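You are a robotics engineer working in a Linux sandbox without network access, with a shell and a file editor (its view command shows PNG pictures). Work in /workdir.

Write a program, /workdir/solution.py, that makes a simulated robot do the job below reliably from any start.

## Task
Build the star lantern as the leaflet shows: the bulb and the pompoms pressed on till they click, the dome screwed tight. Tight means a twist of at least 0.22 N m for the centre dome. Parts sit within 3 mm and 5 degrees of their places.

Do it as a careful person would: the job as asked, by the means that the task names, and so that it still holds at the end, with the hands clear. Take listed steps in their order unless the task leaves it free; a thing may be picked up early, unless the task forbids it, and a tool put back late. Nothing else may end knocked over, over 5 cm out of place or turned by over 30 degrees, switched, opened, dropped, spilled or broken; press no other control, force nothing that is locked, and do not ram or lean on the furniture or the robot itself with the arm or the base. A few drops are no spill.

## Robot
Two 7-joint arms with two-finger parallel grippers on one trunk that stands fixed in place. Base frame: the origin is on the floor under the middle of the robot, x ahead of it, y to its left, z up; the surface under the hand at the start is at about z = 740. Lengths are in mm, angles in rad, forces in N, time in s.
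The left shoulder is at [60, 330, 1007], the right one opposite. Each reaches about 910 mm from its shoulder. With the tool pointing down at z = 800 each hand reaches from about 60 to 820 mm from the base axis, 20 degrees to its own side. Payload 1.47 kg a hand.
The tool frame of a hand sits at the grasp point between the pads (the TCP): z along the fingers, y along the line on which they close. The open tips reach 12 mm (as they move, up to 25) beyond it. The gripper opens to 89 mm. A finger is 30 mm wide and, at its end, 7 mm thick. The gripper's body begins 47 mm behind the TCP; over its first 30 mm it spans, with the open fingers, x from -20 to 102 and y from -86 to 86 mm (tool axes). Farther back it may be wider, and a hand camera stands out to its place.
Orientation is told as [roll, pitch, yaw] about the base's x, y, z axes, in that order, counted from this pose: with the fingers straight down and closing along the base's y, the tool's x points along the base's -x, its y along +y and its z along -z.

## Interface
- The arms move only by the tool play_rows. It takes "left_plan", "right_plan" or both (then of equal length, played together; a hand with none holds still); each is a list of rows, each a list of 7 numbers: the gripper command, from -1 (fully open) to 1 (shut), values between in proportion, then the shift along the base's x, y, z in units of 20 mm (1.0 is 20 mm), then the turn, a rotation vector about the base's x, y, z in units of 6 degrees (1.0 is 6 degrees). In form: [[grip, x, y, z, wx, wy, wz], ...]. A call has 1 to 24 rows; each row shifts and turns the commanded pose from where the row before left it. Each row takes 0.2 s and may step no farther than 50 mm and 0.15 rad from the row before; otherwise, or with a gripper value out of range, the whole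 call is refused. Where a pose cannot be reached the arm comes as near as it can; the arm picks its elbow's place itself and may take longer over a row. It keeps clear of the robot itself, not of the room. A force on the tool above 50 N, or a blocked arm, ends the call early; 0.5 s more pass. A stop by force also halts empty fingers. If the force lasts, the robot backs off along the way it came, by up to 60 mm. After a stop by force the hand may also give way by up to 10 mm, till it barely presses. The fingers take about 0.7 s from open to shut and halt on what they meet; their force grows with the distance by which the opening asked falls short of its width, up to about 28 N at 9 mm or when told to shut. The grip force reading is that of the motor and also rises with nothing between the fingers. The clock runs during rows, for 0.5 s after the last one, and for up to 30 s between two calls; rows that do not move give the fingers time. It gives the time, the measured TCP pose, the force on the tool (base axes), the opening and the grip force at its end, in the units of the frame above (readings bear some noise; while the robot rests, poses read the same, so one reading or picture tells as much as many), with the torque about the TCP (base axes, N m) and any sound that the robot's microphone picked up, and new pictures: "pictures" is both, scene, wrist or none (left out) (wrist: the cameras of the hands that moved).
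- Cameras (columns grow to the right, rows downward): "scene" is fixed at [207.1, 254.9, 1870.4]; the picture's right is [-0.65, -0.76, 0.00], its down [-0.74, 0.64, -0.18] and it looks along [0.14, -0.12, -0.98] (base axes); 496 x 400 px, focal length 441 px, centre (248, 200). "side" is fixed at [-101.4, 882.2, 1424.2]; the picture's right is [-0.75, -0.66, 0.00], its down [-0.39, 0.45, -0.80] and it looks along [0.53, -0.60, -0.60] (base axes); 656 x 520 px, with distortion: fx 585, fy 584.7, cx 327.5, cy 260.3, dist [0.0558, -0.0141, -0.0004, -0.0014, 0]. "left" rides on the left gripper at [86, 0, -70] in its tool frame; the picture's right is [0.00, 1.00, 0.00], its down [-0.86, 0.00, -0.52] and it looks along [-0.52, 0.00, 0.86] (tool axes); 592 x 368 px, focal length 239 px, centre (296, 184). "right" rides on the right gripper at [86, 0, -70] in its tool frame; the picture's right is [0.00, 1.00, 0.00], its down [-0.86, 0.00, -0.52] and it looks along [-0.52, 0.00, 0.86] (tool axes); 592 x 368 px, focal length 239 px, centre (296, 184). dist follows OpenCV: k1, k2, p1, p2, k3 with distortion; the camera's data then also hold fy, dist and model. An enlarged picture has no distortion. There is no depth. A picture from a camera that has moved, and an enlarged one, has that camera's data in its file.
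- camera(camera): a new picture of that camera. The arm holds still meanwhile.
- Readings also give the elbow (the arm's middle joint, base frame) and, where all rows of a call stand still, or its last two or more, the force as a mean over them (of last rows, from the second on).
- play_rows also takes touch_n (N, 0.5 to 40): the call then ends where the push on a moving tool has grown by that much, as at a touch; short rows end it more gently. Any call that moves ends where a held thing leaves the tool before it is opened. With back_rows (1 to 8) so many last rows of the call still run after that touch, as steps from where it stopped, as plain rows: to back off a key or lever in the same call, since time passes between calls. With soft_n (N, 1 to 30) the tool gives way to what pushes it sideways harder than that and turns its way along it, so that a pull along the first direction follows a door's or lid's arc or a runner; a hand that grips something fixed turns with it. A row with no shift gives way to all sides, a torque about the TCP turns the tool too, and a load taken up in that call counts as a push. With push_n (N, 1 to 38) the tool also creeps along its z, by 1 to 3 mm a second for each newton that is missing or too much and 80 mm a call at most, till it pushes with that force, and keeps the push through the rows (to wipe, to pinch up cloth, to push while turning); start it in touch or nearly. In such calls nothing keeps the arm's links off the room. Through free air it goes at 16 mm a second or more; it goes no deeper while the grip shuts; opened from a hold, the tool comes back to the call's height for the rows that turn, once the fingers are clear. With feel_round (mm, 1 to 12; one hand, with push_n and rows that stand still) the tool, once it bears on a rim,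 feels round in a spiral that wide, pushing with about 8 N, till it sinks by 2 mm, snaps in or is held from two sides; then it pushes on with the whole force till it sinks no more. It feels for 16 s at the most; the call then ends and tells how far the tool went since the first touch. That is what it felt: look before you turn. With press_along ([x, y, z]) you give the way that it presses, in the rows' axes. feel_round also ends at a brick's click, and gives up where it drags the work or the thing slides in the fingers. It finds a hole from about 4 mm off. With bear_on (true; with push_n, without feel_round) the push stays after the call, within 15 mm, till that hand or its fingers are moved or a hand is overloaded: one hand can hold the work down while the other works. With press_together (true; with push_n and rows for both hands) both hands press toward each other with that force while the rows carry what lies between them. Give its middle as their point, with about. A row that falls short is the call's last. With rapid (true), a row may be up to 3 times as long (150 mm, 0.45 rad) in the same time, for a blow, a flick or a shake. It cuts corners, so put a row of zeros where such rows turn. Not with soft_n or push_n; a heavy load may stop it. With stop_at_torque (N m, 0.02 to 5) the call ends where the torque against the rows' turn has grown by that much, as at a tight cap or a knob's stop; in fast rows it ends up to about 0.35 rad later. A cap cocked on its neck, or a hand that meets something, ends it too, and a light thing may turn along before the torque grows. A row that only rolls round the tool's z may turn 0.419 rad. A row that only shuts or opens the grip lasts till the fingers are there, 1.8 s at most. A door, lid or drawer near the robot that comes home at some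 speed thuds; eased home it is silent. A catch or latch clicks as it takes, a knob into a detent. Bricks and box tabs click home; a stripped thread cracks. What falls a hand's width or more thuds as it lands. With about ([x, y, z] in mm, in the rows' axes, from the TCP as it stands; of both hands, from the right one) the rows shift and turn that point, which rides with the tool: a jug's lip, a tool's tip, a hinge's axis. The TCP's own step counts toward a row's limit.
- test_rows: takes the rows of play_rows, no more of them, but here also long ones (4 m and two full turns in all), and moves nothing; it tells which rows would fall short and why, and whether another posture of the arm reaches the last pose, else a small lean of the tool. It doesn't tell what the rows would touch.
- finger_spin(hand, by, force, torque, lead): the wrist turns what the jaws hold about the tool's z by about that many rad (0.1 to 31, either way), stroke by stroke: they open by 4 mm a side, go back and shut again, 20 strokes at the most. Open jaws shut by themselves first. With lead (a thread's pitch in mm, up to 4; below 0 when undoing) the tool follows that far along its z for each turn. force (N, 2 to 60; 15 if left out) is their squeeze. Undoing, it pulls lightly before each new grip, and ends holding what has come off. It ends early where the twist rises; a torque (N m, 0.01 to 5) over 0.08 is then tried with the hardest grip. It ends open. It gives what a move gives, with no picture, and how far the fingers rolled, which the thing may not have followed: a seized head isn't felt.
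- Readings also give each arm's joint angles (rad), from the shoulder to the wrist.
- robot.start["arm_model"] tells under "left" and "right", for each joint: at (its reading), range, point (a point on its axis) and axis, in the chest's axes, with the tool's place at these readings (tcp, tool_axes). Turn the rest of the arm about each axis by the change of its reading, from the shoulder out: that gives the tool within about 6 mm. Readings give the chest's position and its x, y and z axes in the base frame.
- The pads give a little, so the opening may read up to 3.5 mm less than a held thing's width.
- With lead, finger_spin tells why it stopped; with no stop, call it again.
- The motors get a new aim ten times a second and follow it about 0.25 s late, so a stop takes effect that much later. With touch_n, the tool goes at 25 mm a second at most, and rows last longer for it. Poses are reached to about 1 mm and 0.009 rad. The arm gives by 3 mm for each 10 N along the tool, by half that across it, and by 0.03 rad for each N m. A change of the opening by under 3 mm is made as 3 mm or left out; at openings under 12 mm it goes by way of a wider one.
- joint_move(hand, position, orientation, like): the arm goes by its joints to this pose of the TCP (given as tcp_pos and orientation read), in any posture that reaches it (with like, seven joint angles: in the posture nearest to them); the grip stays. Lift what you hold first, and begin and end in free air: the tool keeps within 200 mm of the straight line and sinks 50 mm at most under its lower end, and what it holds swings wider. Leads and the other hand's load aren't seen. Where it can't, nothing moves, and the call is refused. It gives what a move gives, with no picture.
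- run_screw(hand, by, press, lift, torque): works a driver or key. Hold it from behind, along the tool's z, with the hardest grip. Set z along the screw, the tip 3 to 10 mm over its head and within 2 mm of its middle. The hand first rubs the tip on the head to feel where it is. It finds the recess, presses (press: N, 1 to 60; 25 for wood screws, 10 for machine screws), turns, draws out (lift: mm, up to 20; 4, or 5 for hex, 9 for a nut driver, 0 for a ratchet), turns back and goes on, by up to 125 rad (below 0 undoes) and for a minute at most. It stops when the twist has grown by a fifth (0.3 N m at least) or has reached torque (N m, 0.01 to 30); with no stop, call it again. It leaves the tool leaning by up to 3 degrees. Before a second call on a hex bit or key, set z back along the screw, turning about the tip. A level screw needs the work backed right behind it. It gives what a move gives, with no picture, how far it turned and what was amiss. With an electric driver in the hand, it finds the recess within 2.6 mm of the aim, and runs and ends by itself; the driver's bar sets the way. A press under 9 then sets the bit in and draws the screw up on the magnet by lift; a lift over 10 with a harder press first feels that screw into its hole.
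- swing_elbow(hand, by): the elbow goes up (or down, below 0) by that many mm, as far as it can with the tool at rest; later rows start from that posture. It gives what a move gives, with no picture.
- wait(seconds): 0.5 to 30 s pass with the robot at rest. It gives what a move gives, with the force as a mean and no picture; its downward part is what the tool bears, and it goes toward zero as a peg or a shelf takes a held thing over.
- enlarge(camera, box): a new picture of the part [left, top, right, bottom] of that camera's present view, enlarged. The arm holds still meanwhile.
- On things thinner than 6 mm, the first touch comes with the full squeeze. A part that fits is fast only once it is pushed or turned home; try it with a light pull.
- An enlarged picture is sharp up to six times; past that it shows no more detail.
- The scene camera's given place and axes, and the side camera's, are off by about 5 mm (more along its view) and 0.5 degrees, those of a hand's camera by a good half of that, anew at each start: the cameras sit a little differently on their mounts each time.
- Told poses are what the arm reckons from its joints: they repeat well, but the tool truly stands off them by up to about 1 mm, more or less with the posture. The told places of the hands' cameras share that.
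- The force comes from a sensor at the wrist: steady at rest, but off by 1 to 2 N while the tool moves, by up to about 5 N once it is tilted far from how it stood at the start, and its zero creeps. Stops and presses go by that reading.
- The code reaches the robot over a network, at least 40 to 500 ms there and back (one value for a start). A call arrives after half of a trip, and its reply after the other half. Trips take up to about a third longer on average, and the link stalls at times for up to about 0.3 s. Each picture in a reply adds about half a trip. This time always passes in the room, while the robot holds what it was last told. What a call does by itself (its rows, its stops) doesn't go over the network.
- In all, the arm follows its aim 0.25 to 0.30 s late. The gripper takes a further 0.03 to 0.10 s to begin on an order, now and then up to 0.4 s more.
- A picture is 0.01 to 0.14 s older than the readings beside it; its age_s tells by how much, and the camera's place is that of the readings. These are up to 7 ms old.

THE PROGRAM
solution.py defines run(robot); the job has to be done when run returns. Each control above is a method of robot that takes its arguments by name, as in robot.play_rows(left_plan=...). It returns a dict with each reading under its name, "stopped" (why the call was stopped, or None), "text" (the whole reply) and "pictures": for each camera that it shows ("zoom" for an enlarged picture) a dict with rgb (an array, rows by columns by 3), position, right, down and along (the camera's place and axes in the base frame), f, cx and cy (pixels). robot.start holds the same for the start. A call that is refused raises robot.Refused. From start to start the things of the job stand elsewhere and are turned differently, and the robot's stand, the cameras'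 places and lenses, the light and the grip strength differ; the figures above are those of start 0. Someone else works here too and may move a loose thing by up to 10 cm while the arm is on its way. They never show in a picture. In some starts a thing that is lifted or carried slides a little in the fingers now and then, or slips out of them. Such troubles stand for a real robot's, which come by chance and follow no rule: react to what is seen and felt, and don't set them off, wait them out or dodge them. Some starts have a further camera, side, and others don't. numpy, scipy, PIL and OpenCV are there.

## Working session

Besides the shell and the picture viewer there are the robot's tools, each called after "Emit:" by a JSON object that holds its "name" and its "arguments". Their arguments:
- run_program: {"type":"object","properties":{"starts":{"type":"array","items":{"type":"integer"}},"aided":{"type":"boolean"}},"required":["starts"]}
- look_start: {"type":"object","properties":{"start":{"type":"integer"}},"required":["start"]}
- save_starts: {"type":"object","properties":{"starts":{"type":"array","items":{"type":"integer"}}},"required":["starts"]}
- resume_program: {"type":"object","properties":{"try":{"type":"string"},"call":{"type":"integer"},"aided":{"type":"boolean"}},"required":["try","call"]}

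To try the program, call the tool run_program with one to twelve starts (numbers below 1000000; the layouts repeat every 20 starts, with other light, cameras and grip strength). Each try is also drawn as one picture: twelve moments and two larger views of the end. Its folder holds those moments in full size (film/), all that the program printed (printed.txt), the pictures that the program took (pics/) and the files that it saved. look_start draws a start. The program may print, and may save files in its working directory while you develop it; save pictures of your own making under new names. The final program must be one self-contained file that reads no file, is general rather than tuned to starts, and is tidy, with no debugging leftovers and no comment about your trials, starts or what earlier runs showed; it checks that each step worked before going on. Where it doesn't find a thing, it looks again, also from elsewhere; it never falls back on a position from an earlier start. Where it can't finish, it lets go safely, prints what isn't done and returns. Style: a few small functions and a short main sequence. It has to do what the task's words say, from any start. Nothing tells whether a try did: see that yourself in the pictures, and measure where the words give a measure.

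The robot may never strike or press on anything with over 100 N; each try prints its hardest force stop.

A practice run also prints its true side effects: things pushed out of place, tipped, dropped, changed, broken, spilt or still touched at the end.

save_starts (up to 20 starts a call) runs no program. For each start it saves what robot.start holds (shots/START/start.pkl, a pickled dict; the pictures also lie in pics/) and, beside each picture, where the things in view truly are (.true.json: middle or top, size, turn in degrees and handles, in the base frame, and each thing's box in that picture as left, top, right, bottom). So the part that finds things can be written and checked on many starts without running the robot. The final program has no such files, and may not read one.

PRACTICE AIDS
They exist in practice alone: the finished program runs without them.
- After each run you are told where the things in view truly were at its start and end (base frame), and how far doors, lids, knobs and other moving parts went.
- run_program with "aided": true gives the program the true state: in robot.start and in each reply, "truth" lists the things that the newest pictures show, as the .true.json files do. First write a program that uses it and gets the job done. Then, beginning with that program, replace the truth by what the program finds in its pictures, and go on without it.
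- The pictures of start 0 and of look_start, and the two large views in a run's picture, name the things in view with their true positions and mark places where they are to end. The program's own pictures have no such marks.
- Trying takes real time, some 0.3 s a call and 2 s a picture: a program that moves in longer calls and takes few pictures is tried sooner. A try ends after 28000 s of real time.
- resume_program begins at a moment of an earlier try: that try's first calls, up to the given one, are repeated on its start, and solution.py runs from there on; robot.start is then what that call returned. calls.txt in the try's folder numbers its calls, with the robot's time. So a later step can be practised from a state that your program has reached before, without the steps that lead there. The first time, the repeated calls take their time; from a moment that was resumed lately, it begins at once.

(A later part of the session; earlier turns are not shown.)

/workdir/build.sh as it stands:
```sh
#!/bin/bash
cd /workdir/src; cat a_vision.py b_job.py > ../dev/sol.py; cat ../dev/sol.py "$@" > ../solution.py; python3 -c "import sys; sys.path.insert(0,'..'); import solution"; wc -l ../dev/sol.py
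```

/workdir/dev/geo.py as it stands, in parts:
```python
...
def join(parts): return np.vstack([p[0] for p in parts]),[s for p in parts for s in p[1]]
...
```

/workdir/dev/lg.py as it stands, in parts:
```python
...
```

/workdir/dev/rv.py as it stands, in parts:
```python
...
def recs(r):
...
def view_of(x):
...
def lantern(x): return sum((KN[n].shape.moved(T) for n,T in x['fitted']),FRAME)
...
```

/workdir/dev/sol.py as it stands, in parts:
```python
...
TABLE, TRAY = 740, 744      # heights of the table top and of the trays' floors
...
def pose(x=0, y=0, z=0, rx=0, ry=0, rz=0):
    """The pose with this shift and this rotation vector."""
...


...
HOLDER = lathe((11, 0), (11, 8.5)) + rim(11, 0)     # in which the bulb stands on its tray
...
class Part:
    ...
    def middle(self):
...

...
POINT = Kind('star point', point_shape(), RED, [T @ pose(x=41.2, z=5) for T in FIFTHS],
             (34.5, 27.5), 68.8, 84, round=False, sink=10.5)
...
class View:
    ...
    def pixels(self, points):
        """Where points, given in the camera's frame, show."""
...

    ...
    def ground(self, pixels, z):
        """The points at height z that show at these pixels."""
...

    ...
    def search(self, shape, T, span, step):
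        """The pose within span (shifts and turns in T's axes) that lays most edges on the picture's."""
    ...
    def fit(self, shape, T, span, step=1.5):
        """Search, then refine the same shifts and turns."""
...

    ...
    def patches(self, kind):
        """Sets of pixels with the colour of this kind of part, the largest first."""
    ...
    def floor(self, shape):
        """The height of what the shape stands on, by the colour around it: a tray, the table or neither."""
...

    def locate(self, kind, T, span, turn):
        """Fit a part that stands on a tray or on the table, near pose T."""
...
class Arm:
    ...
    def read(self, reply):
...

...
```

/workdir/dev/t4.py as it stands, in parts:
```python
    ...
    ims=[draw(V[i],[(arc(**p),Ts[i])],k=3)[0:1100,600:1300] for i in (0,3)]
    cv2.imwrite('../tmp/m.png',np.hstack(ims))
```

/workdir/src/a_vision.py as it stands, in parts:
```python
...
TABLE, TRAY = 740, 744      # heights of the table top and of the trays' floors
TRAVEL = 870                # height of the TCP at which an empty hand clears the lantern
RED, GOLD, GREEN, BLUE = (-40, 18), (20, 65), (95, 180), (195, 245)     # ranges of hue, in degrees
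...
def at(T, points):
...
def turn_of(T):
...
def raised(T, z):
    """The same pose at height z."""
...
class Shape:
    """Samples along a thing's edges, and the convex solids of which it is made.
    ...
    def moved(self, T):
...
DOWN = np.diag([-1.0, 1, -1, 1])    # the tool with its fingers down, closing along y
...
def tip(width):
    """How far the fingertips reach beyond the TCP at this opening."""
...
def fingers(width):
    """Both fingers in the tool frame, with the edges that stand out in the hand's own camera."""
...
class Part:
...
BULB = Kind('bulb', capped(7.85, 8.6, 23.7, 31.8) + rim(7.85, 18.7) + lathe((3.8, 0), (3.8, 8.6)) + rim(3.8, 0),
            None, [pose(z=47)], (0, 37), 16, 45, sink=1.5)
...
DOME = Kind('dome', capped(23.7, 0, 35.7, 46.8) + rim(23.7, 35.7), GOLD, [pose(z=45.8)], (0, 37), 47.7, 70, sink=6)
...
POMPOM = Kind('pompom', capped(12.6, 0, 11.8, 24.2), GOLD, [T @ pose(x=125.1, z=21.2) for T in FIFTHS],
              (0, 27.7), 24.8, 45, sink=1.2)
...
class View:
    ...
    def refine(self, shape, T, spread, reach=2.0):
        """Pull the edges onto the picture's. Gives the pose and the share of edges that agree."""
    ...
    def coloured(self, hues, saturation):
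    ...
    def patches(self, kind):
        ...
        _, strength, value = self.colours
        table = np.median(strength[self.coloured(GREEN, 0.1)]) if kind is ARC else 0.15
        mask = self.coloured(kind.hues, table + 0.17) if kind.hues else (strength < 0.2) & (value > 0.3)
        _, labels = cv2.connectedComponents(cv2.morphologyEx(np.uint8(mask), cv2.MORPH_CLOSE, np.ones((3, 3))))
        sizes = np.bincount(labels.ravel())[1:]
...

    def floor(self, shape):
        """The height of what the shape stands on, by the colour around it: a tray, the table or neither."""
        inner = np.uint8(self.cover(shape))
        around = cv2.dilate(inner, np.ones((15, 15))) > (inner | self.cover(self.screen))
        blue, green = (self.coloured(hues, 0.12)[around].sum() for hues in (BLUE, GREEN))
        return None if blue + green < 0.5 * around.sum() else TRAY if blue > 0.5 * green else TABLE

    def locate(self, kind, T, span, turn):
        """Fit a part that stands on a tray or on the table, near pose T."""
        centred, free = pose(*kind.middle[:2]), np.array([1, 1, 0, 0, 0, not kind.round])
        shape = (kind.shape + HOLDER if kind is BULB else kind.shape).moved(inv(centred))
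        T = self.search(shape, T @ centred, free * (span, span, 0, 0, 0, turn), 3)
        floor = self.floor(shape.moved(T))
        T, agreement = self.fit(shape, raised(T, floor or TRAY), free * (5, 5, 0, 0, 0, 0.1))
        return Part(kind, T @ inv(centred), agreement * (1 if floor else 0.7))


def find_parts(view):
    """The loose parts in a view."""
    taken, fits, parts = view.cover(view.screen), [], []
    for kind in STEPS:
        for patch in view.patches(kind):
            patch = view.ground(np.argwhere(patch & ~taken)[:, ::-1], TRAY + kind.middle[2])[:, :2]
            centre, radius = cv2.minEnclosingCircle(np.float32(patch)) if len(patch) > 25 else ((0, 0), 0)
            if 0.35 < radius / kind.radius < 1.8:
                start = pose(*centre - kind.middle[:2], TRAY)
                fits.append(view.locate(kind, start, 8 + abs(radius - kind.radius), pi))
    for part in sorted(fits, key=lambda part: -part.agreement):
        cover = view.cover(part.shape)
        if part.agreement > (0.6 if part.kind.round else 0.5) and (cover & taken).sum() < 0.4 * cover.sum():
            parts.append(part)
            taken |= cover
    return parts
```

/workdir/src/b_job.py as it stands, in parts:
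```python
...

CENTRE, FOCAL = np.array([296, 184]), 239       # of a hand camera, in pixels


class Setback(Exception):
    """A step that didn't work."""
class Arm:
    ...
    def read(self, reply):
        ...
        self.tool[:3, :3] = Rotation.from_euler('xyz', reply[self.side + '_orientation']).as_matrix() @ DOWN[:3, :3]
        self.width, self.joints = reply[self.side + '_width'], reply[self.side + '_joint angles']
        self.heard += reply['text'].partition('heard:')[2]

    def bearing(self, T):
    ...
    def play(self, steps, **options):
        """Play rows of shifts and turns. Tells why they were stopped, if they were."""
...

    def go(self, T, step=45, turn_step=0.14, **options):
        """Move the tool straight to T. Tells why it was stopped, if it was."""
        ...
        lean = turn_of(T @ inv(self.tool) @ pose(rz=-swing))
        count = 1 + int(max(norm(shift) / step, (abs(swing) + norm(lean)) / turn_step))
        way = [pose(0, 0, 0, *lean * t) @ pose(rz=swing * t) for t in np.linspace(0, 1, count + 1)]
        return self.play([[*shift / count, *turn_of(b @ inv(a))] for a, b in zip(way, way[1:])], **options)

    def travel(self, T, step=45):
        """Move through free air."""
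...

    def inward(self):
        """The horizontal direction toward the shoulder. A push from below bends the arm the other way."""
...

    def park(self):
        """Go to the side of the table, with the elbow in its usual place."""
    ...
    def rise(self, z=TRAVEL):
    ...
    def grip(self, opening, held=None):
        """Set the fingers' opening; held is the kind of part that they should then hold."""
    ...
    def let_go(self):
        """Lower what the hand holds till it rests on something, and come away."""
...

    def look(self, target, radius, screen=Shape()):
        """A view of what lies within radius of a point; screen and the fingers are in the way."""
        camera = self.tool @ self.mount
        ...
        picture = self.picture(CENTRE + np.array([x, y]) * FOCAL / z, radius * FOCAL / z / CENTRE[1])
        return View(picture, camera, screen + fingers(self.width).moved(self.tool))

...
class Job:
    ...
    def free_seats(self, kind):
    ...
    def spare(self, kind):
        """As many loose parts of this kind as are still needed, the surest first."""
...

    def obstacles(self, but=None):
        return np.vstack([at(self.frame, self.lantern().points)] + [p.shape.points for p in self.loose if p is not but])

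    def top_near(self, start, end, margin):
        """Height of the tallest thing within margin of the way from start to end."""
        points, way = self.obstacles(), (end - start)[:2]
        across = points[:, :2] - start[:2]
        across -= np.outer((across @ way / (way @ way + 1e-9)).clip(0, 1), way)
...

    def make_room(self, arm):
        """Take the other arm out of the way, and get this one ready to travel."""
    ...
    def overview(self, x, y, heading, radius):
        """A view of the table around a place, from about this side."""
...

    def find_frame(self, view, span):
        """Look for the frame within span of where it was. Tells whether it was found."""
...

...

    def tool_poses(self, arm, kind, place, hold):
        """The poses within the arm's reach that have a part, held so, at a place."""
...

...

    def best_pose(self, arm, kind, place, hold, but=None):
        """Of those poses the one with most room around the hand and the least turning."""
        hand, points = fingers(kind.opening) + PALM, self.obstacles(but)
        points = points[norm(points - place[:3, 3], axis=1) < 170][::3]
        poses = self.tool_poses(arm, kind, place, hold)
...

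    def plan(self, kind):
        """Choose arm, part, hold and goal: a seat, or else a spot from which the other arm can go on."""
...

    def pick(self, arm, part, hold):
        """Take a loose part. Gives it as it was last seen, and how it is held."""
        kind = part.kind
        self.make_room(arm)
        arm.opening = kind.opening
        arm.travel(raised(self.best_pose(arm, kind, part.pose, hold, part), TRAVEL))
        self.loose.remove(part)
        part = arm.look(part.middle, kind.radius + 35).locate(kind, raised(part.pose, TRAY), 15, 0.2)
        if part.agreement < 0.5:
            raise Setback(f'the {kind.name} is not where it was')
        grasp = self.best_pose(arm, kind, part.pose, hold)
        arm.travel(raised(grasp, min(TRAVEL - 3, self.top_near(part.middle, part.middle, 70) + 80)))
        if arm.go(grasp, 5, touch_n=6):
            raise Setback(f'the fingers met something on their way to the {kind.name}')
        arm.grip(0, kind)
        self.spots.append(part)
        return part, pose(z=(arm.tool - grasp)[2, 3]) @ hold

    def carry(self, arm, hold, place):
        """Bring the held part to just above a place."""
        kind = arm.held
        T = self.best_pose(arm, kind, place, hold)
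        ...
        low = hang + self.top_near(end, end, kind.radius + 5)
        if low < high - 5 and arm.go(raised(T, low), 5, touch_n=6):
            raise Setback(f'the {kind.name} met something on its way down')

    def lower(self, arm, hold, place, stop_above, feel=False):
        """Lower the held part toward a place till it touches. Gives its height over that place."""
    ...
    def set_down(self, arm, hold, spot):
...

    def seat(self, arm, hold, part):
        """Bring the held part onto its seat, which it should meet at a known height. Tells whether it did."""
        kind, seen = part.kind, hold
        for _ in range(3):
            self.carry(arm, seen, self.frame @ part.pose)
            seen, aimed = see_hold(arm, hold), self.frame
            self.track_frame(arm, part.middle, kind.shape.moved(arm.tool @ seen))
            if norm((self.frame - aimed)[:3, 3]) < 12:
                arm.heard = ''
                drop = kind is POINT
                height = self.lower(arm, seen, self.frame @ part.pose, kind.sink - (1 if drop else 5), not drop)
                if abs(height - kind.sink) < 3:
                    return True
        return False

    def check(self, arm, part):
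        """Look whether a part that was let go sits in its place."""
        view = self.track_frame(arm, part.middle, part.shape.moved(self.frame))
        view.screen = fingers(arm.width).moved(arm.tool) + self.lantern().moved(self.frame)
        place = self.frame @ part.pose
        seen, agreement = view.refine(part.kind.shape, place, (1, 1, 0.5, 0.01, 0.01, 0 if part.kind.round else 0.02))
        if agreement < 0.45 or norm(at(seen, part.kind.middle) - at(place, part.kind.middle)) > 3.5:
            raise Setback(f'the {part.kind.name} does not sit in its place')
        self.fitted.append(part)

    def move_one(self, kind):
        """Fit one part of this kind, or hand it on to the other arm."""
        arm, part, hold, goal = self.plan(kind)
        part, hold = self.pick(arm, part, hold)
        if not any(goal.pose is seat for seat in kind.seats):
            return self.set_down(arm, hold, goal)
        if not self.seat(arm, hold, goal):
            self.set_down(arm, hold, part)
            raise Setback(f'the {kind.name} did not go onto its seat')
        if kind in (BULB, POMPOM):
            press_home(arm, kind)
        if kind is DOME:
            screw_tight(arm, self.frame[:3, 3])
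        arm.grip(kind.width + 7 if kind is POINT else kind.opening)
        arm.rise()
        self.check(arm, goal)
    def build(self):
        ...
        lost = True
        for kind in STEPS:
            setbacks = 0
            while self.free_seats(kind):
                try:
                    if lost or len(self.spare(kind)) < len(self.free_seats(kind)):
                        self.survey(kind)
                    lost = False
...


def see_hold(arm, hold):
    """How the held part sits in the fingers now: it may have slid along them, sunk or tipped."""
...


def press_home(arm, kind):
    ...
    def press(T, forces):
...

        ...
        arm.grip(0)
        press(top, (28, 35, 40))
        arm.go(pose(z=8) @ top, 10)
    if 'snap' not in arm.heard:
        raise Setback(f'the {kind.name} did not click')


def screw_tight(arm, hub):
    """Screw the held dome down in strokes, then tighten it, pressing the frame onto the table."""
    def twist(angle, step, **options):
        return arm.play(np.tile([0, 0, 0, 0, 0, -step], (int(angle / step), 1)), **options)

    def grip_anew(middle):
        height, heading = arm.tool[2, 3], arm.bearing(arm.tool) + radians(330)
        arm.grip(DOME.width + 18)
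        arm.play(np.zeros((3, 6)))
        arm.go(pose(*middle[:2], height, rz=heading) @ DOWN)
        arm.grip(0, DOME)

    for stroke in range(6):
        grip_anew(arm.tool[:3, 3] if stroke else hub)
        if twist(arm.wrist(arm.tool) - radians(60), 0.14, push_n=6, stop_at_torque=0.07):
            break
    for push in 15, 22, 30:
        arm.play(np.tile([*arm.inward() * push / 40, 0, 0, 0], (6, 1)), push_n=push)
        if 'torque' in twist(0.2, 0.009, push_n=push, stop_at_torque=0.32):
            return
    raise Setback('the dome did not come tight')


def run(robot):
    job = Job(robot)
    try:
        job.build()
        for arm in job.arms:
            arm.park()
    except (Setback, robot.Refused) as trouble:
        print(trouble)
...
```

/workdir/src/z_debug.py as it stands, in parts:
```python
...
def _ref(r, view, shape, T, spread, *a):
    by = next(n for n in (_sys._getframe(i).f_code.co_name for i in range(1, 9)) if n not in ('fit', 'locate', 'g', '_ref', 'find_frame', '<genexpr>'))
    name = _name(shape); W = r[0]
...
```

View /workdir/tmp/m.png

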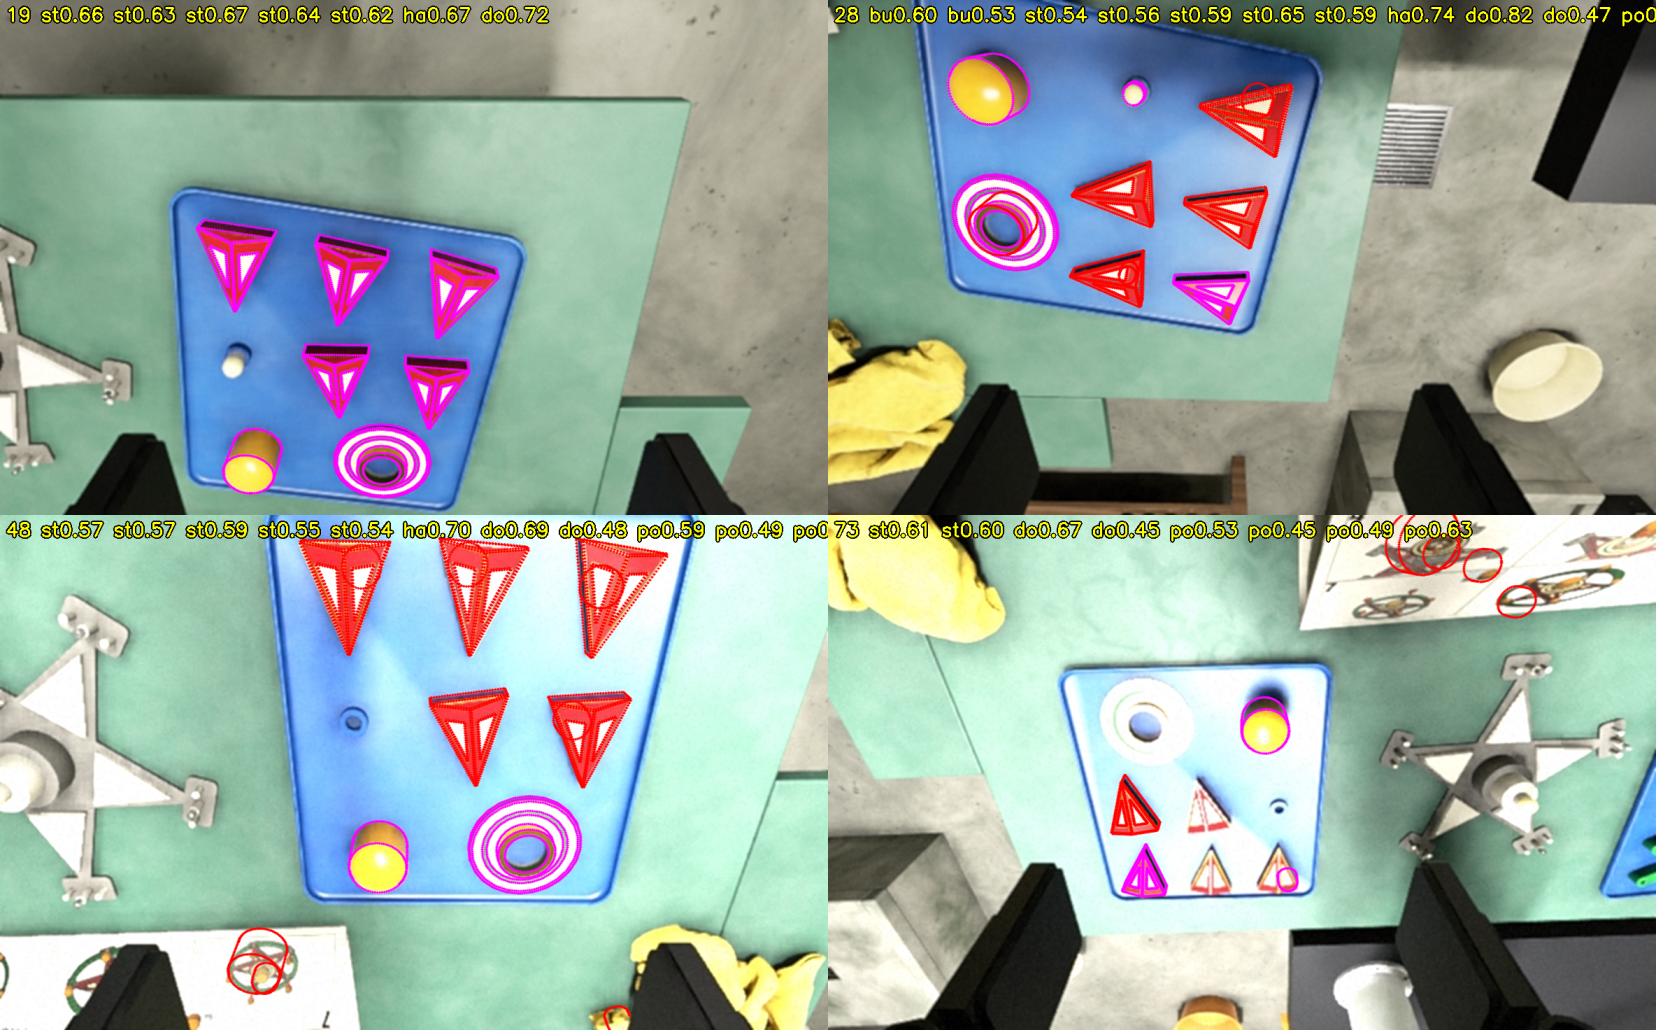

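```bash
cd /workdir; python3 - <<'E'
import re
p='src/a_vision.py'; s=open(p).read()
s=s.replace("""        mask = self.coloured(kind.hues, table + 0.17) if kind.hues else (strength < 0.2) & (value > 0.3)
""","""        pale = (strength < 0.2) & (value > 0.3) | self.coloured(GOLD, 0.2)
        mask = self.coloured(kind.hues, table + 0.17) if kind.hues else pale
""")
s=s.replace("""    for part in sorted(fits, key=lambda part: -part.agreement):
        cover = view.cover(part.shape)
        if part.agreement > (0.6 if part.kind.round else 0.5) and""","""    for part in sorted(fits, key=lambda part: (0.45 - part.agreement) * part.kind.radius):
        cover = view.cover(part.shape)
        if part.agreement > (0.58 if part.kind.round else 0.48) and""")
open(p,'w').write(s)
E
./build.sh z_debug.py; cd dev; cat > t9.py <<'E'
from rv import *
from multiprocessing import Pool
def one(r):
    R=recs(r); bulb=[at(f[2],BULB.middle) for x in R for f in x['fits'] if f[0]=='pick' and f[1]=='bulb'][:1]; dome=[at(f[2],DOME.middle) for x in R for f in x['fits'] if f[0]=='pick' and f[1]=='dome'][:1]
    po=[at(f[2],POMPOM.middle) for x in R for f in x['fits'] if f[0]=='pick' and f[1]=='pompom']
    out=[]
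    for x in [x for x in R if any(f[0]=='find_parts' for f in x['fits'])][:int(sys.argv[1])]:
        v=view_of(x); fr=[f[2] for f in x['fits'] if f[1]=='frame']; F=fr[0] if fr else x['frame']
        v.screen+=lantern(x).moved(F); P=find_parts(v); o={}
        for p in P:
            c=[np.array(q['centre']) for q in x['truth'] if q['name']==p.kind.name]+{BULB:bulb,DOME:dome,POMPOM:po}.get(p.kind,[])
            d=min([norm((q-p.middle)[:2]) for q in c] or [99]); o.setdefault(p.kind.name[:2]+('' if d<12 else '?'),[]).append(p.agreement)
        out.append(' '.join(f"{len(q)}{k}"+f"{(max if '?' in k else min)(q):.2f}"[1:] for k,q in o.items()))
    return r[4:]+': '+' | '.join(out)
if __name__=='__main__':
    rs=[d.split('/')[-1] for a in sys.argv[2:] for d in sorted(glob.glob(f'/workdir/runs/{a}'+('' if '_' in a else '_*')))]
    for l in Pool(4).imap(one,rs): print(l)
E
nproc; time python3 t9.py 3 018; python3 t9.py 15 018_start9
```

```text
851 ../dev/sol.py
2
start1: 3ri.81 1ha.83 3st.73 1ri?.55 1bu.85 | 5ri.61 5po.85 | 1ha.81 5st.77 1do.89 1bu.87
start10: 1ri.86 1ri?.74 1ha.83 3st.72 1do.87 1bu.85 | 5ri.77 5po.88 | 1ha.84 5st.76 1do.89 1bu.91
start13: 4ri.79 1ha.75 3st.64 1bu.81 | 5ri.74 5po.92 | 1ha.75 5st.68 1do.82 1bu.82
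start15: 1ri.69 1ri?.59 1do.74 4st.53 | 5ri.75 5po.91 | 1ha.67 5st.62 1do.72
start19: 4ri.72 1ha.74 2st.61 1bu.80 | 5ri.77 5po.92 | 1ha.75 5st.68 1do.80 1bu.81
start2: 5ri.56 1do.72 2po.81 1bu.69 | 5ri.69 5po.82 | 1ha.65 5st.53 1do.66 1bu.76
start3: 5ri.74 1do.86 1po.90 1bu.83 | 5ri.66 5po.80 | 1ha.84 5st.66 1do.87 1bu.87
start4: 4ri.72 1ha.74 2st.61 1do.71 1bu.72 | 5ri.75 5po.90 | 1ha.74 5st.63 1do.77 1bu.79
start5: 5ri.75 1ha.79 3st.66 1do?.79 1bu.83 | 5ri.65 4po.89 1po?.92 | 1ha.83 5st.73 1do?.85 1bu.84
start6: 3ri.76 1ha.77 1do.81 2st.61 1bu.83 | 5ri.67 5po.85 | 1ha.81 5st.68 1do.79 1bu.84
start7: 5ri.61 1st.57 1do.67 1bu.73 | 4ri.69 4po.69 1po?.87 | 1ha.76 1do.78 5st.57 1bu.77
start9: 5ri.69 1po.98 1do.65 1po?.63 1bu.67 | 5ri.63 5po.72 | 2st.56 1do.67 1po?.66 1bu.71
start9: 5ri.69 1po.98 1do.65 1po?.63 1bu.67 | 5ri.63 5po.72 | 2st.56 1do.67 1po?.66 1bu.71 | 5ri.67 1do.66 1po?.62 | 5ri.63 5po.73 | 2st.57 1do.69 |  | 5ri.61 5po.88 | 5st.48 1ha.62 1do.67 | 5ri.54 5po.79 | 2ri.68 | 1ha.71 2st.49 1do.60 | 1ha.69 4ri.55 5po.83 1do.69 2st.52 | 4ri.62 5po.72 | 
real	0m53.248s
user	1m37.486s
sys	0m0.763s
```

```bash
cd /workdir/dev; python3 - <<'E'
from rv import *
ims=[]
for s,n,kind in ((15,19,BULB),(9,15,POINT),(9,48,POINT)):
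    x={x['n']:x for x in recs(f'018_start{s}')}[n]; v=view_of(x); im=v.rgb.copy(); col=np.zeros_like(im); rng=np.random.default_rng(0)
    for p in v.patches(kind): col[p]=rng.integers(60,255,3)
    ims.append(np.hstack([im,col])[:,:,::-1])
    v.screen+=lantern(x).moved(x['frame']); print([(p.kind.name[:2],round(p.agreement,2),p.middle[:2].round()) for p in find_parts(v)])
    if s==15:
        p=v.locate(BULB,pose(563.6,375.3,744),8,0); print(p.agreement,p.middle,v.floor(p.shape)); u=v.pixels(at(inv(v.camera),p.middle)).astype(int); print([c[u[1],u[0]] for c in v.colours])
cv2.imwrite('../tmp/m.png',np.vstack(ims))
E
```

```text
[('ha', np.float64(0.67), array([693., 498.])), ('st', np.float64(0.67), array([502., 560.])), ('st', np.float64(0.66), array([475., 389.])), ('st', np.float64(0.64), array([587., 462.])), ('st', np.float64(0.63), array([488., 474.])), ('st', np.float64(0.62), array([601., 547.])), ('do', np.float64(0.72), array([674., 374.]))]
0.7464717792304368 [561.06 374.22 759.9 ] 744
[np.float32(51.923046), np.float32(0.214876), np.float32(0.9490196)]
[('ri', np.float64(0.71), array([360., -54.])), ('ri', np.float64(0.66), array([415., -48.])), ('ri', np.float64(0.64), array([304., -61.])), ('ri', np.float64(0.63), array([526., -38.])), ('ri', np.float64(0.63), array([471., -43.])), ('po', np.float64(0.91), array([ 545., -166.])), ('po', np.float64(0.9), array([ 313., -188.])), ('po', np.float64(0.85), array([ 487., -171.])), ('po', np.float64(0.81), array([ 429., -177.])), ('po', np.float64(0.72), array([ 371., -183.]))]
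[('st', np.float64(0.59), array([438., 574.])), ('do', np.float64(0.69), array([537., 500.])), ('st', np.float64(0.57), array([337., 486.]))]
```

View /workdir/tmp/m.png

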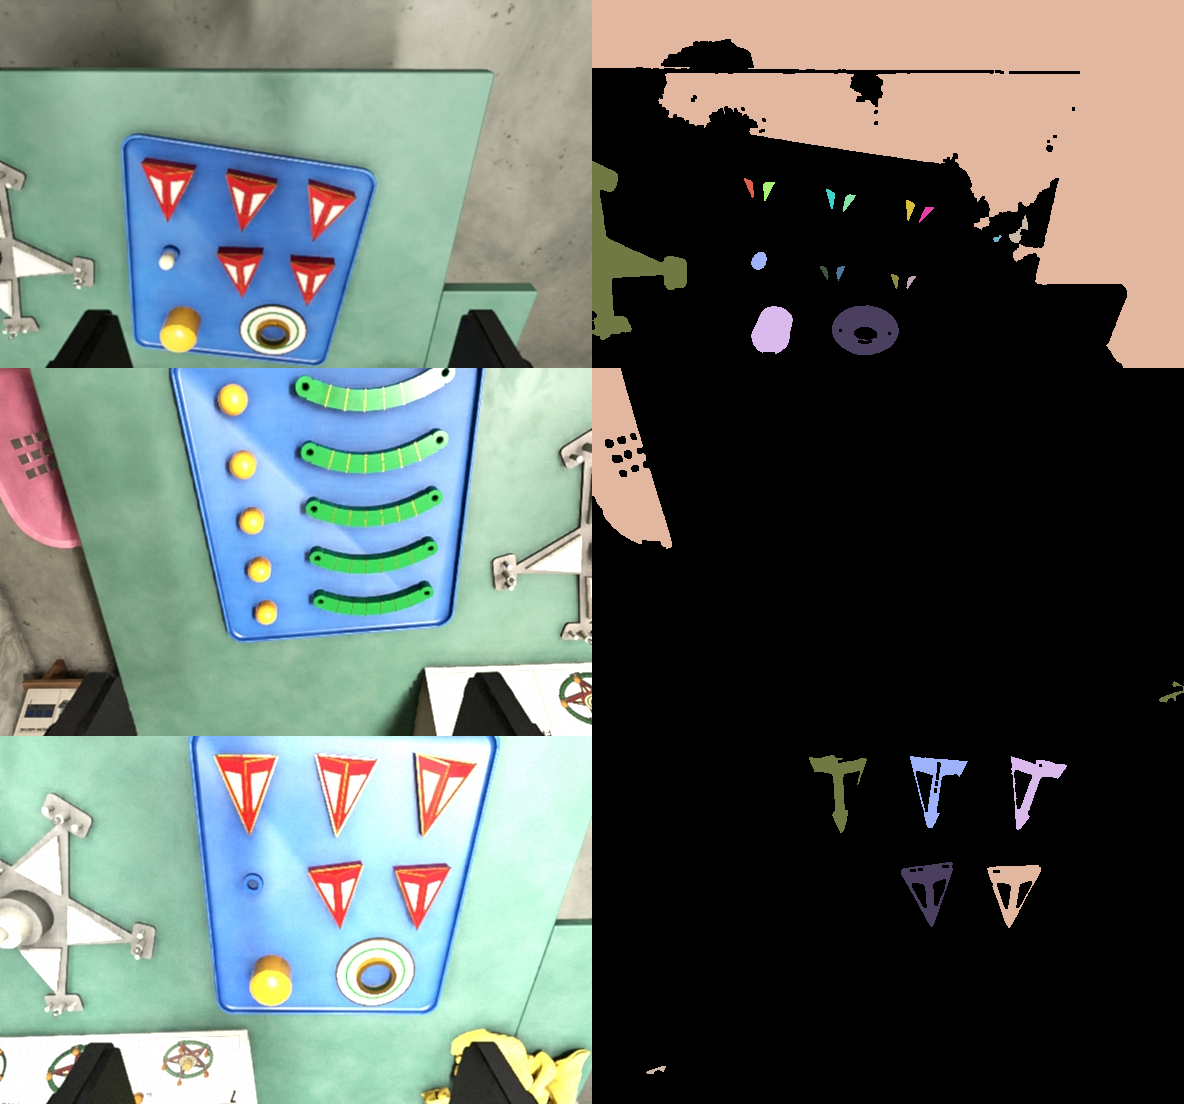

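```bash
cd /workdir/dev; python3 - <<'E'
from rv import *
x={x['n']:x for x in recs('018_start15')}[19]; v=view_of(x); kind=BULB
for p in v.patches(kind):
    g=v.ground(np.argwhere(p)[:,::-1],TRAY+kind.middle[2])[:,:2]; c,r=cv2.minEnclosingCircle(np.float32(g))
    if norm(np.array(c)-(561,374))<20:
        print(c,r,kind.radius,p.sum()); sh=BULB.shape+HOLDER
        for step in 3,2,1.5:
            T=v.search(sh,pose(*c,744),(9,9,0,0,0,0),step); print(step,T[:2,3],v.fit(sh,T,np.array([5,5,0,0,0,0]))[1])
E
```

```text
(563.56005859375, 373.9581298828125) 14.173789978027344 7.8500000000000005 216
3 [560.56 373.96] 0.7482996646582594
2 [559.96 373.96] 0.7483683101230794
1.5 [560.56 373.96] 0.7482996646582594
```

```bash
cd /workdir; cat > dev/drift.py <<'E'
import re,sys,glob,numpy as np
for d in sorted(glob.glob(f'/workdir/runs/{sys.argv[1]}'+('' if '_' in sys.argv[1] else '_*'))):
    seq=[]; cur=None
    for l in open(d+'/log.txt'):
        if 'PLAN' in l: w=l.split('PLAN ')[1]; cur=[w[:2]+('L' if 'left' in w else 'R'),[]]; seq.append(cur)
        m=re.search(r'track_frame frame \[(.*?)\] q (.*)',l)
        if m and cur and float(m.group(2))>.42: cur[1].append(np.array(m.group(1).split(),float))
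    print(d[-7:],*[f"{n}({(p[-1]-p[1])[0]:.0f},{(p[-1]-p[1])[1]:.0f},{(p[-1]-p[1])[2]:.0f})".replace('-0','0') for n,p in seq if len(p)>2 and abs(p[-1]-p[1]).max()>1.5])
E
python3 dev/drift.py 018; python3 dev/lg.py 018_start13 245 260 -a | grep touch_n | cut -c1-170;  python3 dev/lg.py 018_start19 19 41 -a | grep -E " go |HEARD" | tail -9| cut -c1-170
```

```text
_start1 doL(1,0,-2) poL(-2,-2,-1)
start10 doL(1,-1,-6) riL(0,2,0)
start13 riL(3,0,0) poR(4,3,3)
start15 buL(3,-1,0) doL(3,-1,0) riL(-4,0,-1)
start19 buL(-2,1,0) doL(2,-1,-1) riL(5,0,-1) poL(5,0,1)
_start2 buL(4,1,0) doL(3,-1,0) riL(4,-1,-1)
_start3 stL(0,-2,0) doL(3,-1,-3) riL(2,-4,-1)
_start4 doL(2,1,-1)
_start5 stL(-2,0,0)
_start6 doL(4,-1,-1)
_start7 buL(-1,-4,1)
_start9 doL(2,1,1) riL(-1,2,0)
[249] go r {'touch_n': 6} at [672.4 -229.8 771.2] wr 261 err [0.1 -1.0 -0.5 0.1 -0.1 -0.0] F [-0.6, 0.6, 0.0] Tz 0.0 w 45.2
[256] go r {'touch_n': 4} at [608.5 44.3 790.] wr 239 err [0.1 0.1 6.1 -0.1 0.1 0.2] F [-0.2, 0.5, 0.1] Tz 0.0 w 24.8 STOP10 the force on the tool changed by as much as w
[257] go r {'touch_n': 14} at [607.7 44.2 788.7] wr 239 err [5.8 4.4 21.7 0.3 -0.4 0.0] F [-0.5, -1.1, 1.3] Tz -0.0 w 24.8 STOP15 the force on the tool changed by as much
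[29] go l at [555.6 185.9 839.9] wr 340 err [-0.0 -0.7 0.7 0.2 -0.0 0.1] F [0.0, -0.2, 0.1] Tz 0.0 w 16.0
[30] go l {'touch_n': 4} at [555.7 186.9 824.] wr 340 err [0.0 0.2 4.0 -0.2 0.1 -0.3] F [-0.2, 0.0, 0.5] Tz 0.0 w 16.0 STOP10 the force on the tool changed by as much as 
[31] go l {'touch_n': 14} at [555.2 186.6 824.] wr 340 err [7.1 -2.5 23. 0.0 -0.0 0.] F [-0.2, 0.1, 1.6] Tz 0.0 w 16.0 STOP10 the force on the tool changed by as much as 
[32] go l {'touch_n': 24} at [555.3 186.3 823.7] wr 340 err [7.2 -2.8 22.7 0.2 -0.3 -0.1] F [-0.6, -0.2, 2.2] Tz 0.0 w 16.0 STOP17 the force on the tool changed by as muc
[34] go l at [555.9 187.4 851.7] wr 340 err [0.2 0.5 0.6 -0.1 0.2 0.] F [-0.1, -0.3, 0.0] Tz 0.0 w 44.8
[37] HEARD snap
[37] go l {'touch_n': 28} at [553.3 187.8 841.7] wr 339 err [5.2 -1.3 21.6 -0.3 -1.3 -0.1] F [-5.0, 1.8, 33.3] Tz -0.0 w 0.0
[38] go l at [553.7 187.6 841.9] wr 340 err [-2. 0.7 -9.1 -0.1 0.2 0.4] F [0.7, -0.5, 16.8] Tz 0.0 w 0.0
[40] go l at [548.9 188.7 858.5] wr 340 err [-4.4 0.9 -11.5 0.3 0.9 0.] F [0.0, -0.3, 0.1] Tz 0.0 w 44.8
```

```bash
cd /workdir; grep -c joint_move runs/018_start*/calls.txt | grep -v ':0'; cp -r src tmp/src_018; python3 - <<'E'
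def sub(s,a,b):
    assert s.count(a)==1,(s.count(a),a); return s.replace(a,b)
p='src/a_vision.py'; s=open(p).read()
a=s.index("    def floor(self, shape):"); s=s[:a]+'''    def floor(self, shape):
        """The height of what the shape stands on, by the colour around it: a tray, the table or neither."""
        inner = np.uint8(self.cover(shape))
        around = cv2.dilate(inner, np.ones((15, 15))) > (inner | self.cover(self.screen))
        trays = np.zeros_like(inner)    # filled in, since glare takes the colour from their middles
        for edge in cv2.findContours(np.uint8(self.coloured(BLUE, 0.15)), cv2.RETR_EXTERNAL, cv2.CHAIN_APPROX_SIMPLE)[0]:
            cv2.fillConvexPoly(trays, cv2.convexHull(edge), 1)
        blue, green = trays[around].sum(), self.coloured(GREEN, 0.12)[around].sum()
        return None if blue + green < 0.5 * around.sum() else TRAY if blue > 0.5 * green else TABLE

    def locate(self, part, span, turn):
        """Fit a part anew that may be shifted and turned on what it rests on."""
        kind, centred = part.kind, pose(*part.middle)
        free = np.array([1, 1, 0, 0, 0, not kind.round])
        shape = (kind.shape + HOLDER if kind is BULB else kind.shape).moved(inv(centred) @ part.pose)
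        rough = self.search(shape, centred, free * (span, span, 0, 0, 0, turn), 3)
        T, agreement = self.fit(shape, rough, free * (5, 5, 0, 0, 0, 0.1))
        return Part(kind, T @ inv(centred) @ part.pose, agreement)

    def identify(self, kind, patch):
        """The best fit of this kind of part to a patch of pixels, if its size is right."""
        patch = self.ground(np.argwhere(patch)[:, ::-1], TRAY + kind.middle[2])[:, :2]
        centre, radius = cv2.minEnclosingCircle(np.float32(patch))
        if not 0.35 * kind.radius < radius < 1.5 * np.hypot(kind.radius, kind.middle[2]):
            return None
        part = self.locate(Part(kind, pose(*centre - kind.middle[:2], TRAY)), 8 + abs(radius - kind.radius), pi)
        floor = self.floor(part.shape)
        if floor == TABLE:
            part = self.locate(Part(kind, pose(z=TABLE - TRAY) @ part.pose), 0, 0)
        return Part(kind, part.pose, part.agreement * (1 if floor else 0.7))


def find_parts(view):
    """The loose parts in a view. Where two fits overlap, the larger and surer one counts."""
    taken, parts = view.cover(view.screen), []
    fits = [view.identify(kind, patch & ~taken)
            for kind in STEPS for patch in view.patches(kind) if (patch & ~taken).sum() > 25]
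    for part in sorted(filter(None, fits), key=lambda part: (0.45 - part.agreement) * part.kind.radius):
        cover = view.cover(part.shape)
        if part.agreement > (0.58 if part.kind.round else 0.48) and (cover & taken).sum() < 0.4 * cover.sum():
            parts.append(part)
            taken |= cover
    return parts
'''
open(p,'w').write(s)

p='src/b_job.py'; s=open(p).read()
s=sub(s,"""        self.width, self.joints = reply[self.side + '_width'], reply[self.side + '_joint angles']
""","""        self.width, self.force, self.joints = (reply[f'{self.side}_{key}'] for key in ('width', 'force', 'joint angles'))
""")
s=sub(s,"""        count = 1 + int(max(norm(shift) / step, (abs(swing) + norm(lean)) / turn_step))
""","""        count = 1 + int(max(norm(shift) / step, (abs(swing) + norm(lean)) / 0.14))
        if options:     # a touch is measured from the start of its call, so there must be only one
            count = min(count, 24)
""")
s=sub(s,"def go(self, T, step=45, turn_step=0.14, **options):","def go(self, T, step=45, **options):")
s=sub(s,"""    def inward(self):""","""    def descend(self, T):
        \"\"\"Move down slowly, where nothing should be in the way.\"\"\"
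        if self.go(T, 5, touch_n=5) or self.force[2] > 3.5:
            raise Setback(f'the {self.side} hand met something on its way down')

    def inward(self):""")
a=s.index("    def find_frame("); b=s.index("    def tool_poses(")
s=s[:a]+'''    def find_frame(self, view, span, target=(0, 0, 0)):
        """Look for the frame within span of where it was, most exactly at a point on it. Tells whether it was found."""
        lantern, frame = self.lantern(), self.frame
        if span:
            frame = view.search(lantern, frame, (span, span, 0, 0, 0, min(span / 120, pi / 5)), min(span / 5, 7))
        frame, _ = view.fit(lantern, frame, (7, 7, 0, 0, 0, 0.08 if span else 0.04), 2)
        exact, agreement = view.refine(lantern, frame, (2, 2, 1.5, 0.008, 0.008, 0.01), 1.2)
        if agreement < (0.38 if span else 0.5):
            return False
        level = pose(rz=turn_of(exact @ inv(frame))[2]) @ frame
        self.frame = pose(*(at(exact, target) - at(level, target))[:2]) @ level
        return True

    def track_frame(self, arm, target, load=Shape()):
        """Measure the frame's pose anew, looking at a point on it, from higher up if need be. Gives that view."""
        for height, radius, span in (0, 90, 0), (0, 130, 20), (1050, 260, 130):
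            arm.rise(height)
            view = arm.look(at(self.frame, target), radius, load)
            if self.find_frame(view, span, target):
                return view
        raise Setback('the frame is not where it was')

    def survey(self, kind, sides):
        """Look for the frame and the loose parts, from more of the sides if one of this kind is missing."""
        for heading, radius in sides:
            for y in 200, -130, 530:
                view = self.overview(490, y, heading, radius)
                if y == 200 and not self.find_frame(view, 200):
                    break
                view.screen += self.lantern().moved(self.frame)
                found = find_parts(view)
                self.loose = found + [old for old in self.loose if all(norm(old.middle - p.middle) > 20 for p in found)]
            else:
                if len(self.spare(kind)) == len(self.free_seats(kind)):
                    return
        raise Setback(f'the frame or a {kind.name} was not found')

'''+s[b:]
s=sub(s,"""CENTRE, FOCAL = np.array([296, 184]), 239       # of a hand camera, in pixels
""","""CENTRE, FOCAL = np.array([296, 184]), 239       # of a hand camera, in pixels
SIDES = (0, 210), (1.6, 260), (4.7, 260), (3.1, 300)    # headings and radii of the views over the table
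""")
s=sub(s,'''    def look(self, target, radius, screen=Shape()):
        """A view of what lies within radius of a point; screen and the fingers are in the way."""''','''    def look(self, target, radius, load=Shape()):
        """A view of what lies within radius of a point; the fingers and their load are in the way."""''')
s=sub(s,"screen + fingers(self.width).moved(self.tool))","(load + fingers(self.width)).moved(self.tool))")
a=s.index("    def pick("); b=s.index("    def carry(")
s=s[:a]+'''    def pick(self, arm, part, hold):
        """Take a loose part, after a last look from just above. Gives it as seen there, and how it is held."""
        kind = part.kind
        above = self.top_near(part.middle, part.middle, 70) + tip(kind.opening) + 8
        self.loose.remove(part)
        self.make_room(arm)
        arm.opening = kind.opening
        grasp = self.best_pose(arm, kind, part.pose, hold)
        arm.travel(raised(grasp, TRAVEL))
        arm.descend(raised(grasp, above))
        part = arm.look(part.middle, kind.radius + 30).locate(part, 15, 0.2)
        if part.agreement < 0.5:
            raise Setback(f'the {kind.name} is not where it was')
        grasp = self.best_pose(arm, kind, part.pose, hold)
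        arm.travel(raised(grasp, above - 2))
        arm.descend(grasp)
        arm.grip(0, kind)
        self.spots.append(part)
        return part, pose(z=(arm.tool - grasp)[2, 3]) @ hold

'''+s[b:]
s=sub(s,"""        if low < high - 5 and arm.go(raised(T, low), 5, touch_n=6):
            raise Setback(f'the {kind.name} met something on its way down')
""","""        if low < high - 5:
            arm.descend(raised(T, low))
""")
s=sub(s,"def best_pose(self, arm, kind, place, hold, but=None):","def best_pose(self, arm, kind, place, hold):")
s=sub(s,"self.obstacles(but)\n","self.obstacles()\n")
s=sub(s,"""    def obstacles(self, but=None):
        return np.vstack([at(self.frame, self.lantern().points)] + [p.shape.points for p in self.loose if p is not but])
""","""    def obstacles(self):
        return np.vstack([at(self.frame, self.lantern().points)] + [part.shape.points for part in self.loose])
""")
a=s.index("    def seat("); b=s.index("def see_hold(")
s=s[:a]+'''    def seat(self, arm, hold, part):
        """Bring the held part onto its seat, which it should meet at a known height."""
        kind, seen = part.kind, hold
        for _ in range(4):
            self.carry(arm, seen, self.frame @ part.pose)
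            seen, aimed, hover = see_hold(arm, hold), self.frame, arm.tool
            self.track_frame(arm, part.middle, kind.shape.moved(seen))
            if norm((self.frame - aimed)[:3, 3]) + norm((arm.tool - hover)[:3, 3]) < 12:
                arm.heard = ''
                drop = kind is POINT
                height = self.lower(arm, seen, self.frame @ part.pose, kind.sink - (1 if drop else 5), not drop)
                if abs(height - kind.sink) < 3:
                    return
        raise Setback(f'the {kind.name} did not go onto its seat')

    def draw_nearer(self, arm):
        """Slide the lantern, held by its dome, toward the robot if a stud is at the end of the arms' reach."""
        studs = at(self.frame, [seat[:3, 3] for seat in POMPOM.seats])
        excess = max(min(norm((stud - each.shoulder)[:2]) for each in self.arms) for stud in studs) - 680
        if excess > 0:
            arm.go(pose(x=-excess) @ arm.tool, 3, touch_n=12)
            self.frame = pose(*(arm.tool - self.frame)[:2, 3]) @ self.frame

    def check(self, arm, part):
        """Look whether a part that was let go sits in its place."""
        others = self.lantern()
        self.fitted.append(part)
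        for height in TRAVEL, 940, 1010:
            arm.rise(height)
            view = self.track_frame(arm, part.middle)
            view.screen += others.moved(self.frame)
            place = self.frame @ part.pose
            seen, agreement = view.refine(part.kind.shape, place, (1, 1, 0.5, 0.01, 0.01, 0.02 * (not part.kind.round)))
            if agreement > 0.45 and norm(at(seen - place, part.kind.middle)) < 3:
                return
        self.fitted.remove(part)
        raise Setback(f'the {part.kind.name} does not sit in its place')

    def move_one(self, kind):
        """Fit one part of this kind, or hand it on to the other arm."""
        arm, part, hold, goal = self.plan(kind)
        part, hold = self.pick(arm, part, hold)
        if not any(goal.pose is seat for seat in kind.seats):
            return self.set_down(arm, hold, goal)
        try:
            self.seat(arm, hold, goal)
        except Setback:
            if arm.held:
                self.set_down(arm, hold, part)
            raise
        if kind in (BULB, POMPOM):
            press_home(arm, kind)
        if kind is DOME:
            screw_tight(arm, self.frame[:3, 3])
            self.draw_nearer(arm)
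        arm.grip(kind.width + 7 if kind is POINT else kind.opening)
        self.check(arm, goal)

    def fit_all(self, kind):
        """Fit every part of this kind; after a setback, look around and try again. Tells whether it worked."""
        setbacks, lost = 0, False
        for _ in range(2 * len(kind.seats) + 6):
            try:
                if lost or len(self.spare(kind)) < len(self.free_seats(kind)):
                    self.survey(kind, np.roll(SIDES, -max(setbacks - 1, 0), 0))
                lost = False
                self.move_one(kind)
            except Setback as setback:
                print(setback)
                setbacks, lost = setbacks + 1, True
                for arm in self.arms:
                    arm.let_go()
            if setbacks == 5 or not self.free_seats(kind):
                break
        return not self.free_seats(kind)


'''+s[b:]
s=sub(s,"""        press(top, (28, 35, 40))
        arm.go(pose(z=8) @ top, 10)
""","""        press(top, (28, 35, 40))
        arm.go(pose(z=20) @ top, 10)
""")
a=s.index("def screw_tight("); b=s.index("def run(")
s=s[:a]+'''def screw_tight(arm, hub):
    """Screw the held dome down in strokes and tighten it, twice over, pressing the frame onto the table."""
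    def twist(angle, step, **options):
        return 'torque' in arm.play(np.tile([0, 0, 0, 0, 0, -step], (int(angle / step), 1)), **options)

    def grip_anew(middle):
        arm.grip(DOME.width + 18)
        arm.play(np.zeros((3, 6)))
        arm.go(pose(*middle[:2], TABLE + 86, rz=arm.bearing(arm.tool) + radians(330)) @ DOWN)
        arm.grip(0, DOME)

    def tighten(push):
        arm.play(np.tile([*arm.inward() * push / 40, 0, 0, 0], (6, 1)), push_n=push)
        return twist(0.2, 0.009, push_n=push, stop_at_torque=0.32)

    push = 15
    for stroke in range(8):
        grip_anew(arm.tool[:3, 3] if stroke else hub)
        if twist(radians(265), 0.14, push_n=6, stop_at_torque=0.07):
            if tighten(push) and tighten(push):
                return
            push = min(push + 4, 23)
    raise Setback('the dome did not come tight')


'''+s[b:]
s=sub(s,"""        job.build()
        for arm in job.arms:
            arm.park()
""","""        for kind in STEPS:
            if not job.fit_all(kind):
                break
        for arm in job.arms:
            arm.park()
""")
open(p,'w').write(s)
p='src/z_debug.py'; s=open(p).read()
s=sub(s,"('fit', 'locate', 'g', '_ref', 'find_frame', '<genexpr>')","('fit', 'locate', 'g', '_ref', 'find_frame', '<genexpr>', 'identify', '<listcomp>')")
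open(p,'w').write(s)
E
./build.sh z_debug.py; cd dev; python3 t9.py 3 018 016; python3 t9.py 15 018_start9
```

```text
runs/018_start1/calls.txt:3
runs/018_start10/calls.txt:2
runs/018_start13/calls.txt:2
runs/018_start15/calls.txt:2
runs/018_start2/calls.txt:1
runs/018_start3/calls.txt:2
runs/018_start4/calls.txt:2
runs/018_start5/calls.txt:1
runs/018_start6/calls.txt:1
runs/018_start9/calls.txt:1
891 ../dev/sol.py
start1: 3ri.81 1ha.83 3st.72 1ri?.55 1bu.85 | 5ri.61 5po.85 | 1ha.81 5st.77 1do.89 1bu.87
start10: 1ri.86 1ri?.74 1ha.83 3st.72 1do.87 1bu.85 | 5ri.77 5po.88 | 1ha.84 5st.76 1do.89 1bu.91
start13: 3ri.79 1ri?.71 1ha.75 3st.64 1bu.81 | 5ri.74 5po.92 | 1ha.75 5st.68 1do.82 1bu.82
start15: 1ri.69 1ri?.59 4st.53 1do.74 1bu.72 | 5ri.75 5po.91 | 1ha.67 5st.62 1do.72 1bu.75
start19: 3ri.72 1ri?.66 1ha.74 2st.61 1bu.80 | 5ri.77 5po.92 | 1ha.75 5st.68 1do.80 1bu.81
start2: 5ri.56 1do.72 2po.81 1po?.62 1bu.69 | 5ri.69 5po.82 | 1ha.65 5st.53 1do.66 1bu.76
start3: 5ri.78 1do.86 1po.90 1bu.83 | 5ri.65 5po.80 | 1ha.84 5st.65 1do.87 1bu.87
start4: 4ri.72 1ha.74 2st.61 1do.71 1bu.72 | 5ri.75 5po.90 | 1ha.74 5st.63 1do.77 1bu.79
start5: 5ri.75 1ha.79 3st.66 1do?.79 1bu.83 | 5ri.65 4po.89 1po?.92 | 1ha.83 5st.73 1do?.85 1bu.84
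start6: 3ri.76 1ha.77 1do.81 2st.62 1bu.83 | 5ri.67 5po.85 | 1ha.81 5st.68 1do.79 1bu.84
start7: 5ri.61 1st.57 1do.67 1bu.73 | 4ri.69 4po.69 1po?.87 | 1ha.76 1do.78 5st.57 1bu.77
start9: 4ri.71 1ri?.67 1po.98 1do.65 1po?.67 1bu.67 | 5ri.63 5po.72 | 1ha.69 5st.51 1do.67 1po?.66 1bu.71
start1: 
start12: 
start8: 
start9: 4ri.71 1ri?.67 1po.98 1do.65 1po?.67 1bu.67 | 5ri.63 5po.72 | 1ha.69 5st.51 1do.67 1po?.66 1bu.71 | 5ri.67 1do.66 1po?.62 | 5ri.64 5po.73 | 1ha.70 5st.55 1do.69 | 1do.67 | 5ri.61 5po.88 | 5st.48 1ha.62 1do.67 | 5ri.54 5po.79 | 2ri.68 5po.63 1po?.61 | 1ha.71 4st.49 1do.60 | 1ha.69 4ri.54 5po.83 1do.69 3st.49 | 4ri.62 5po.72 | 2st.59 1do.67 2po?.66
```

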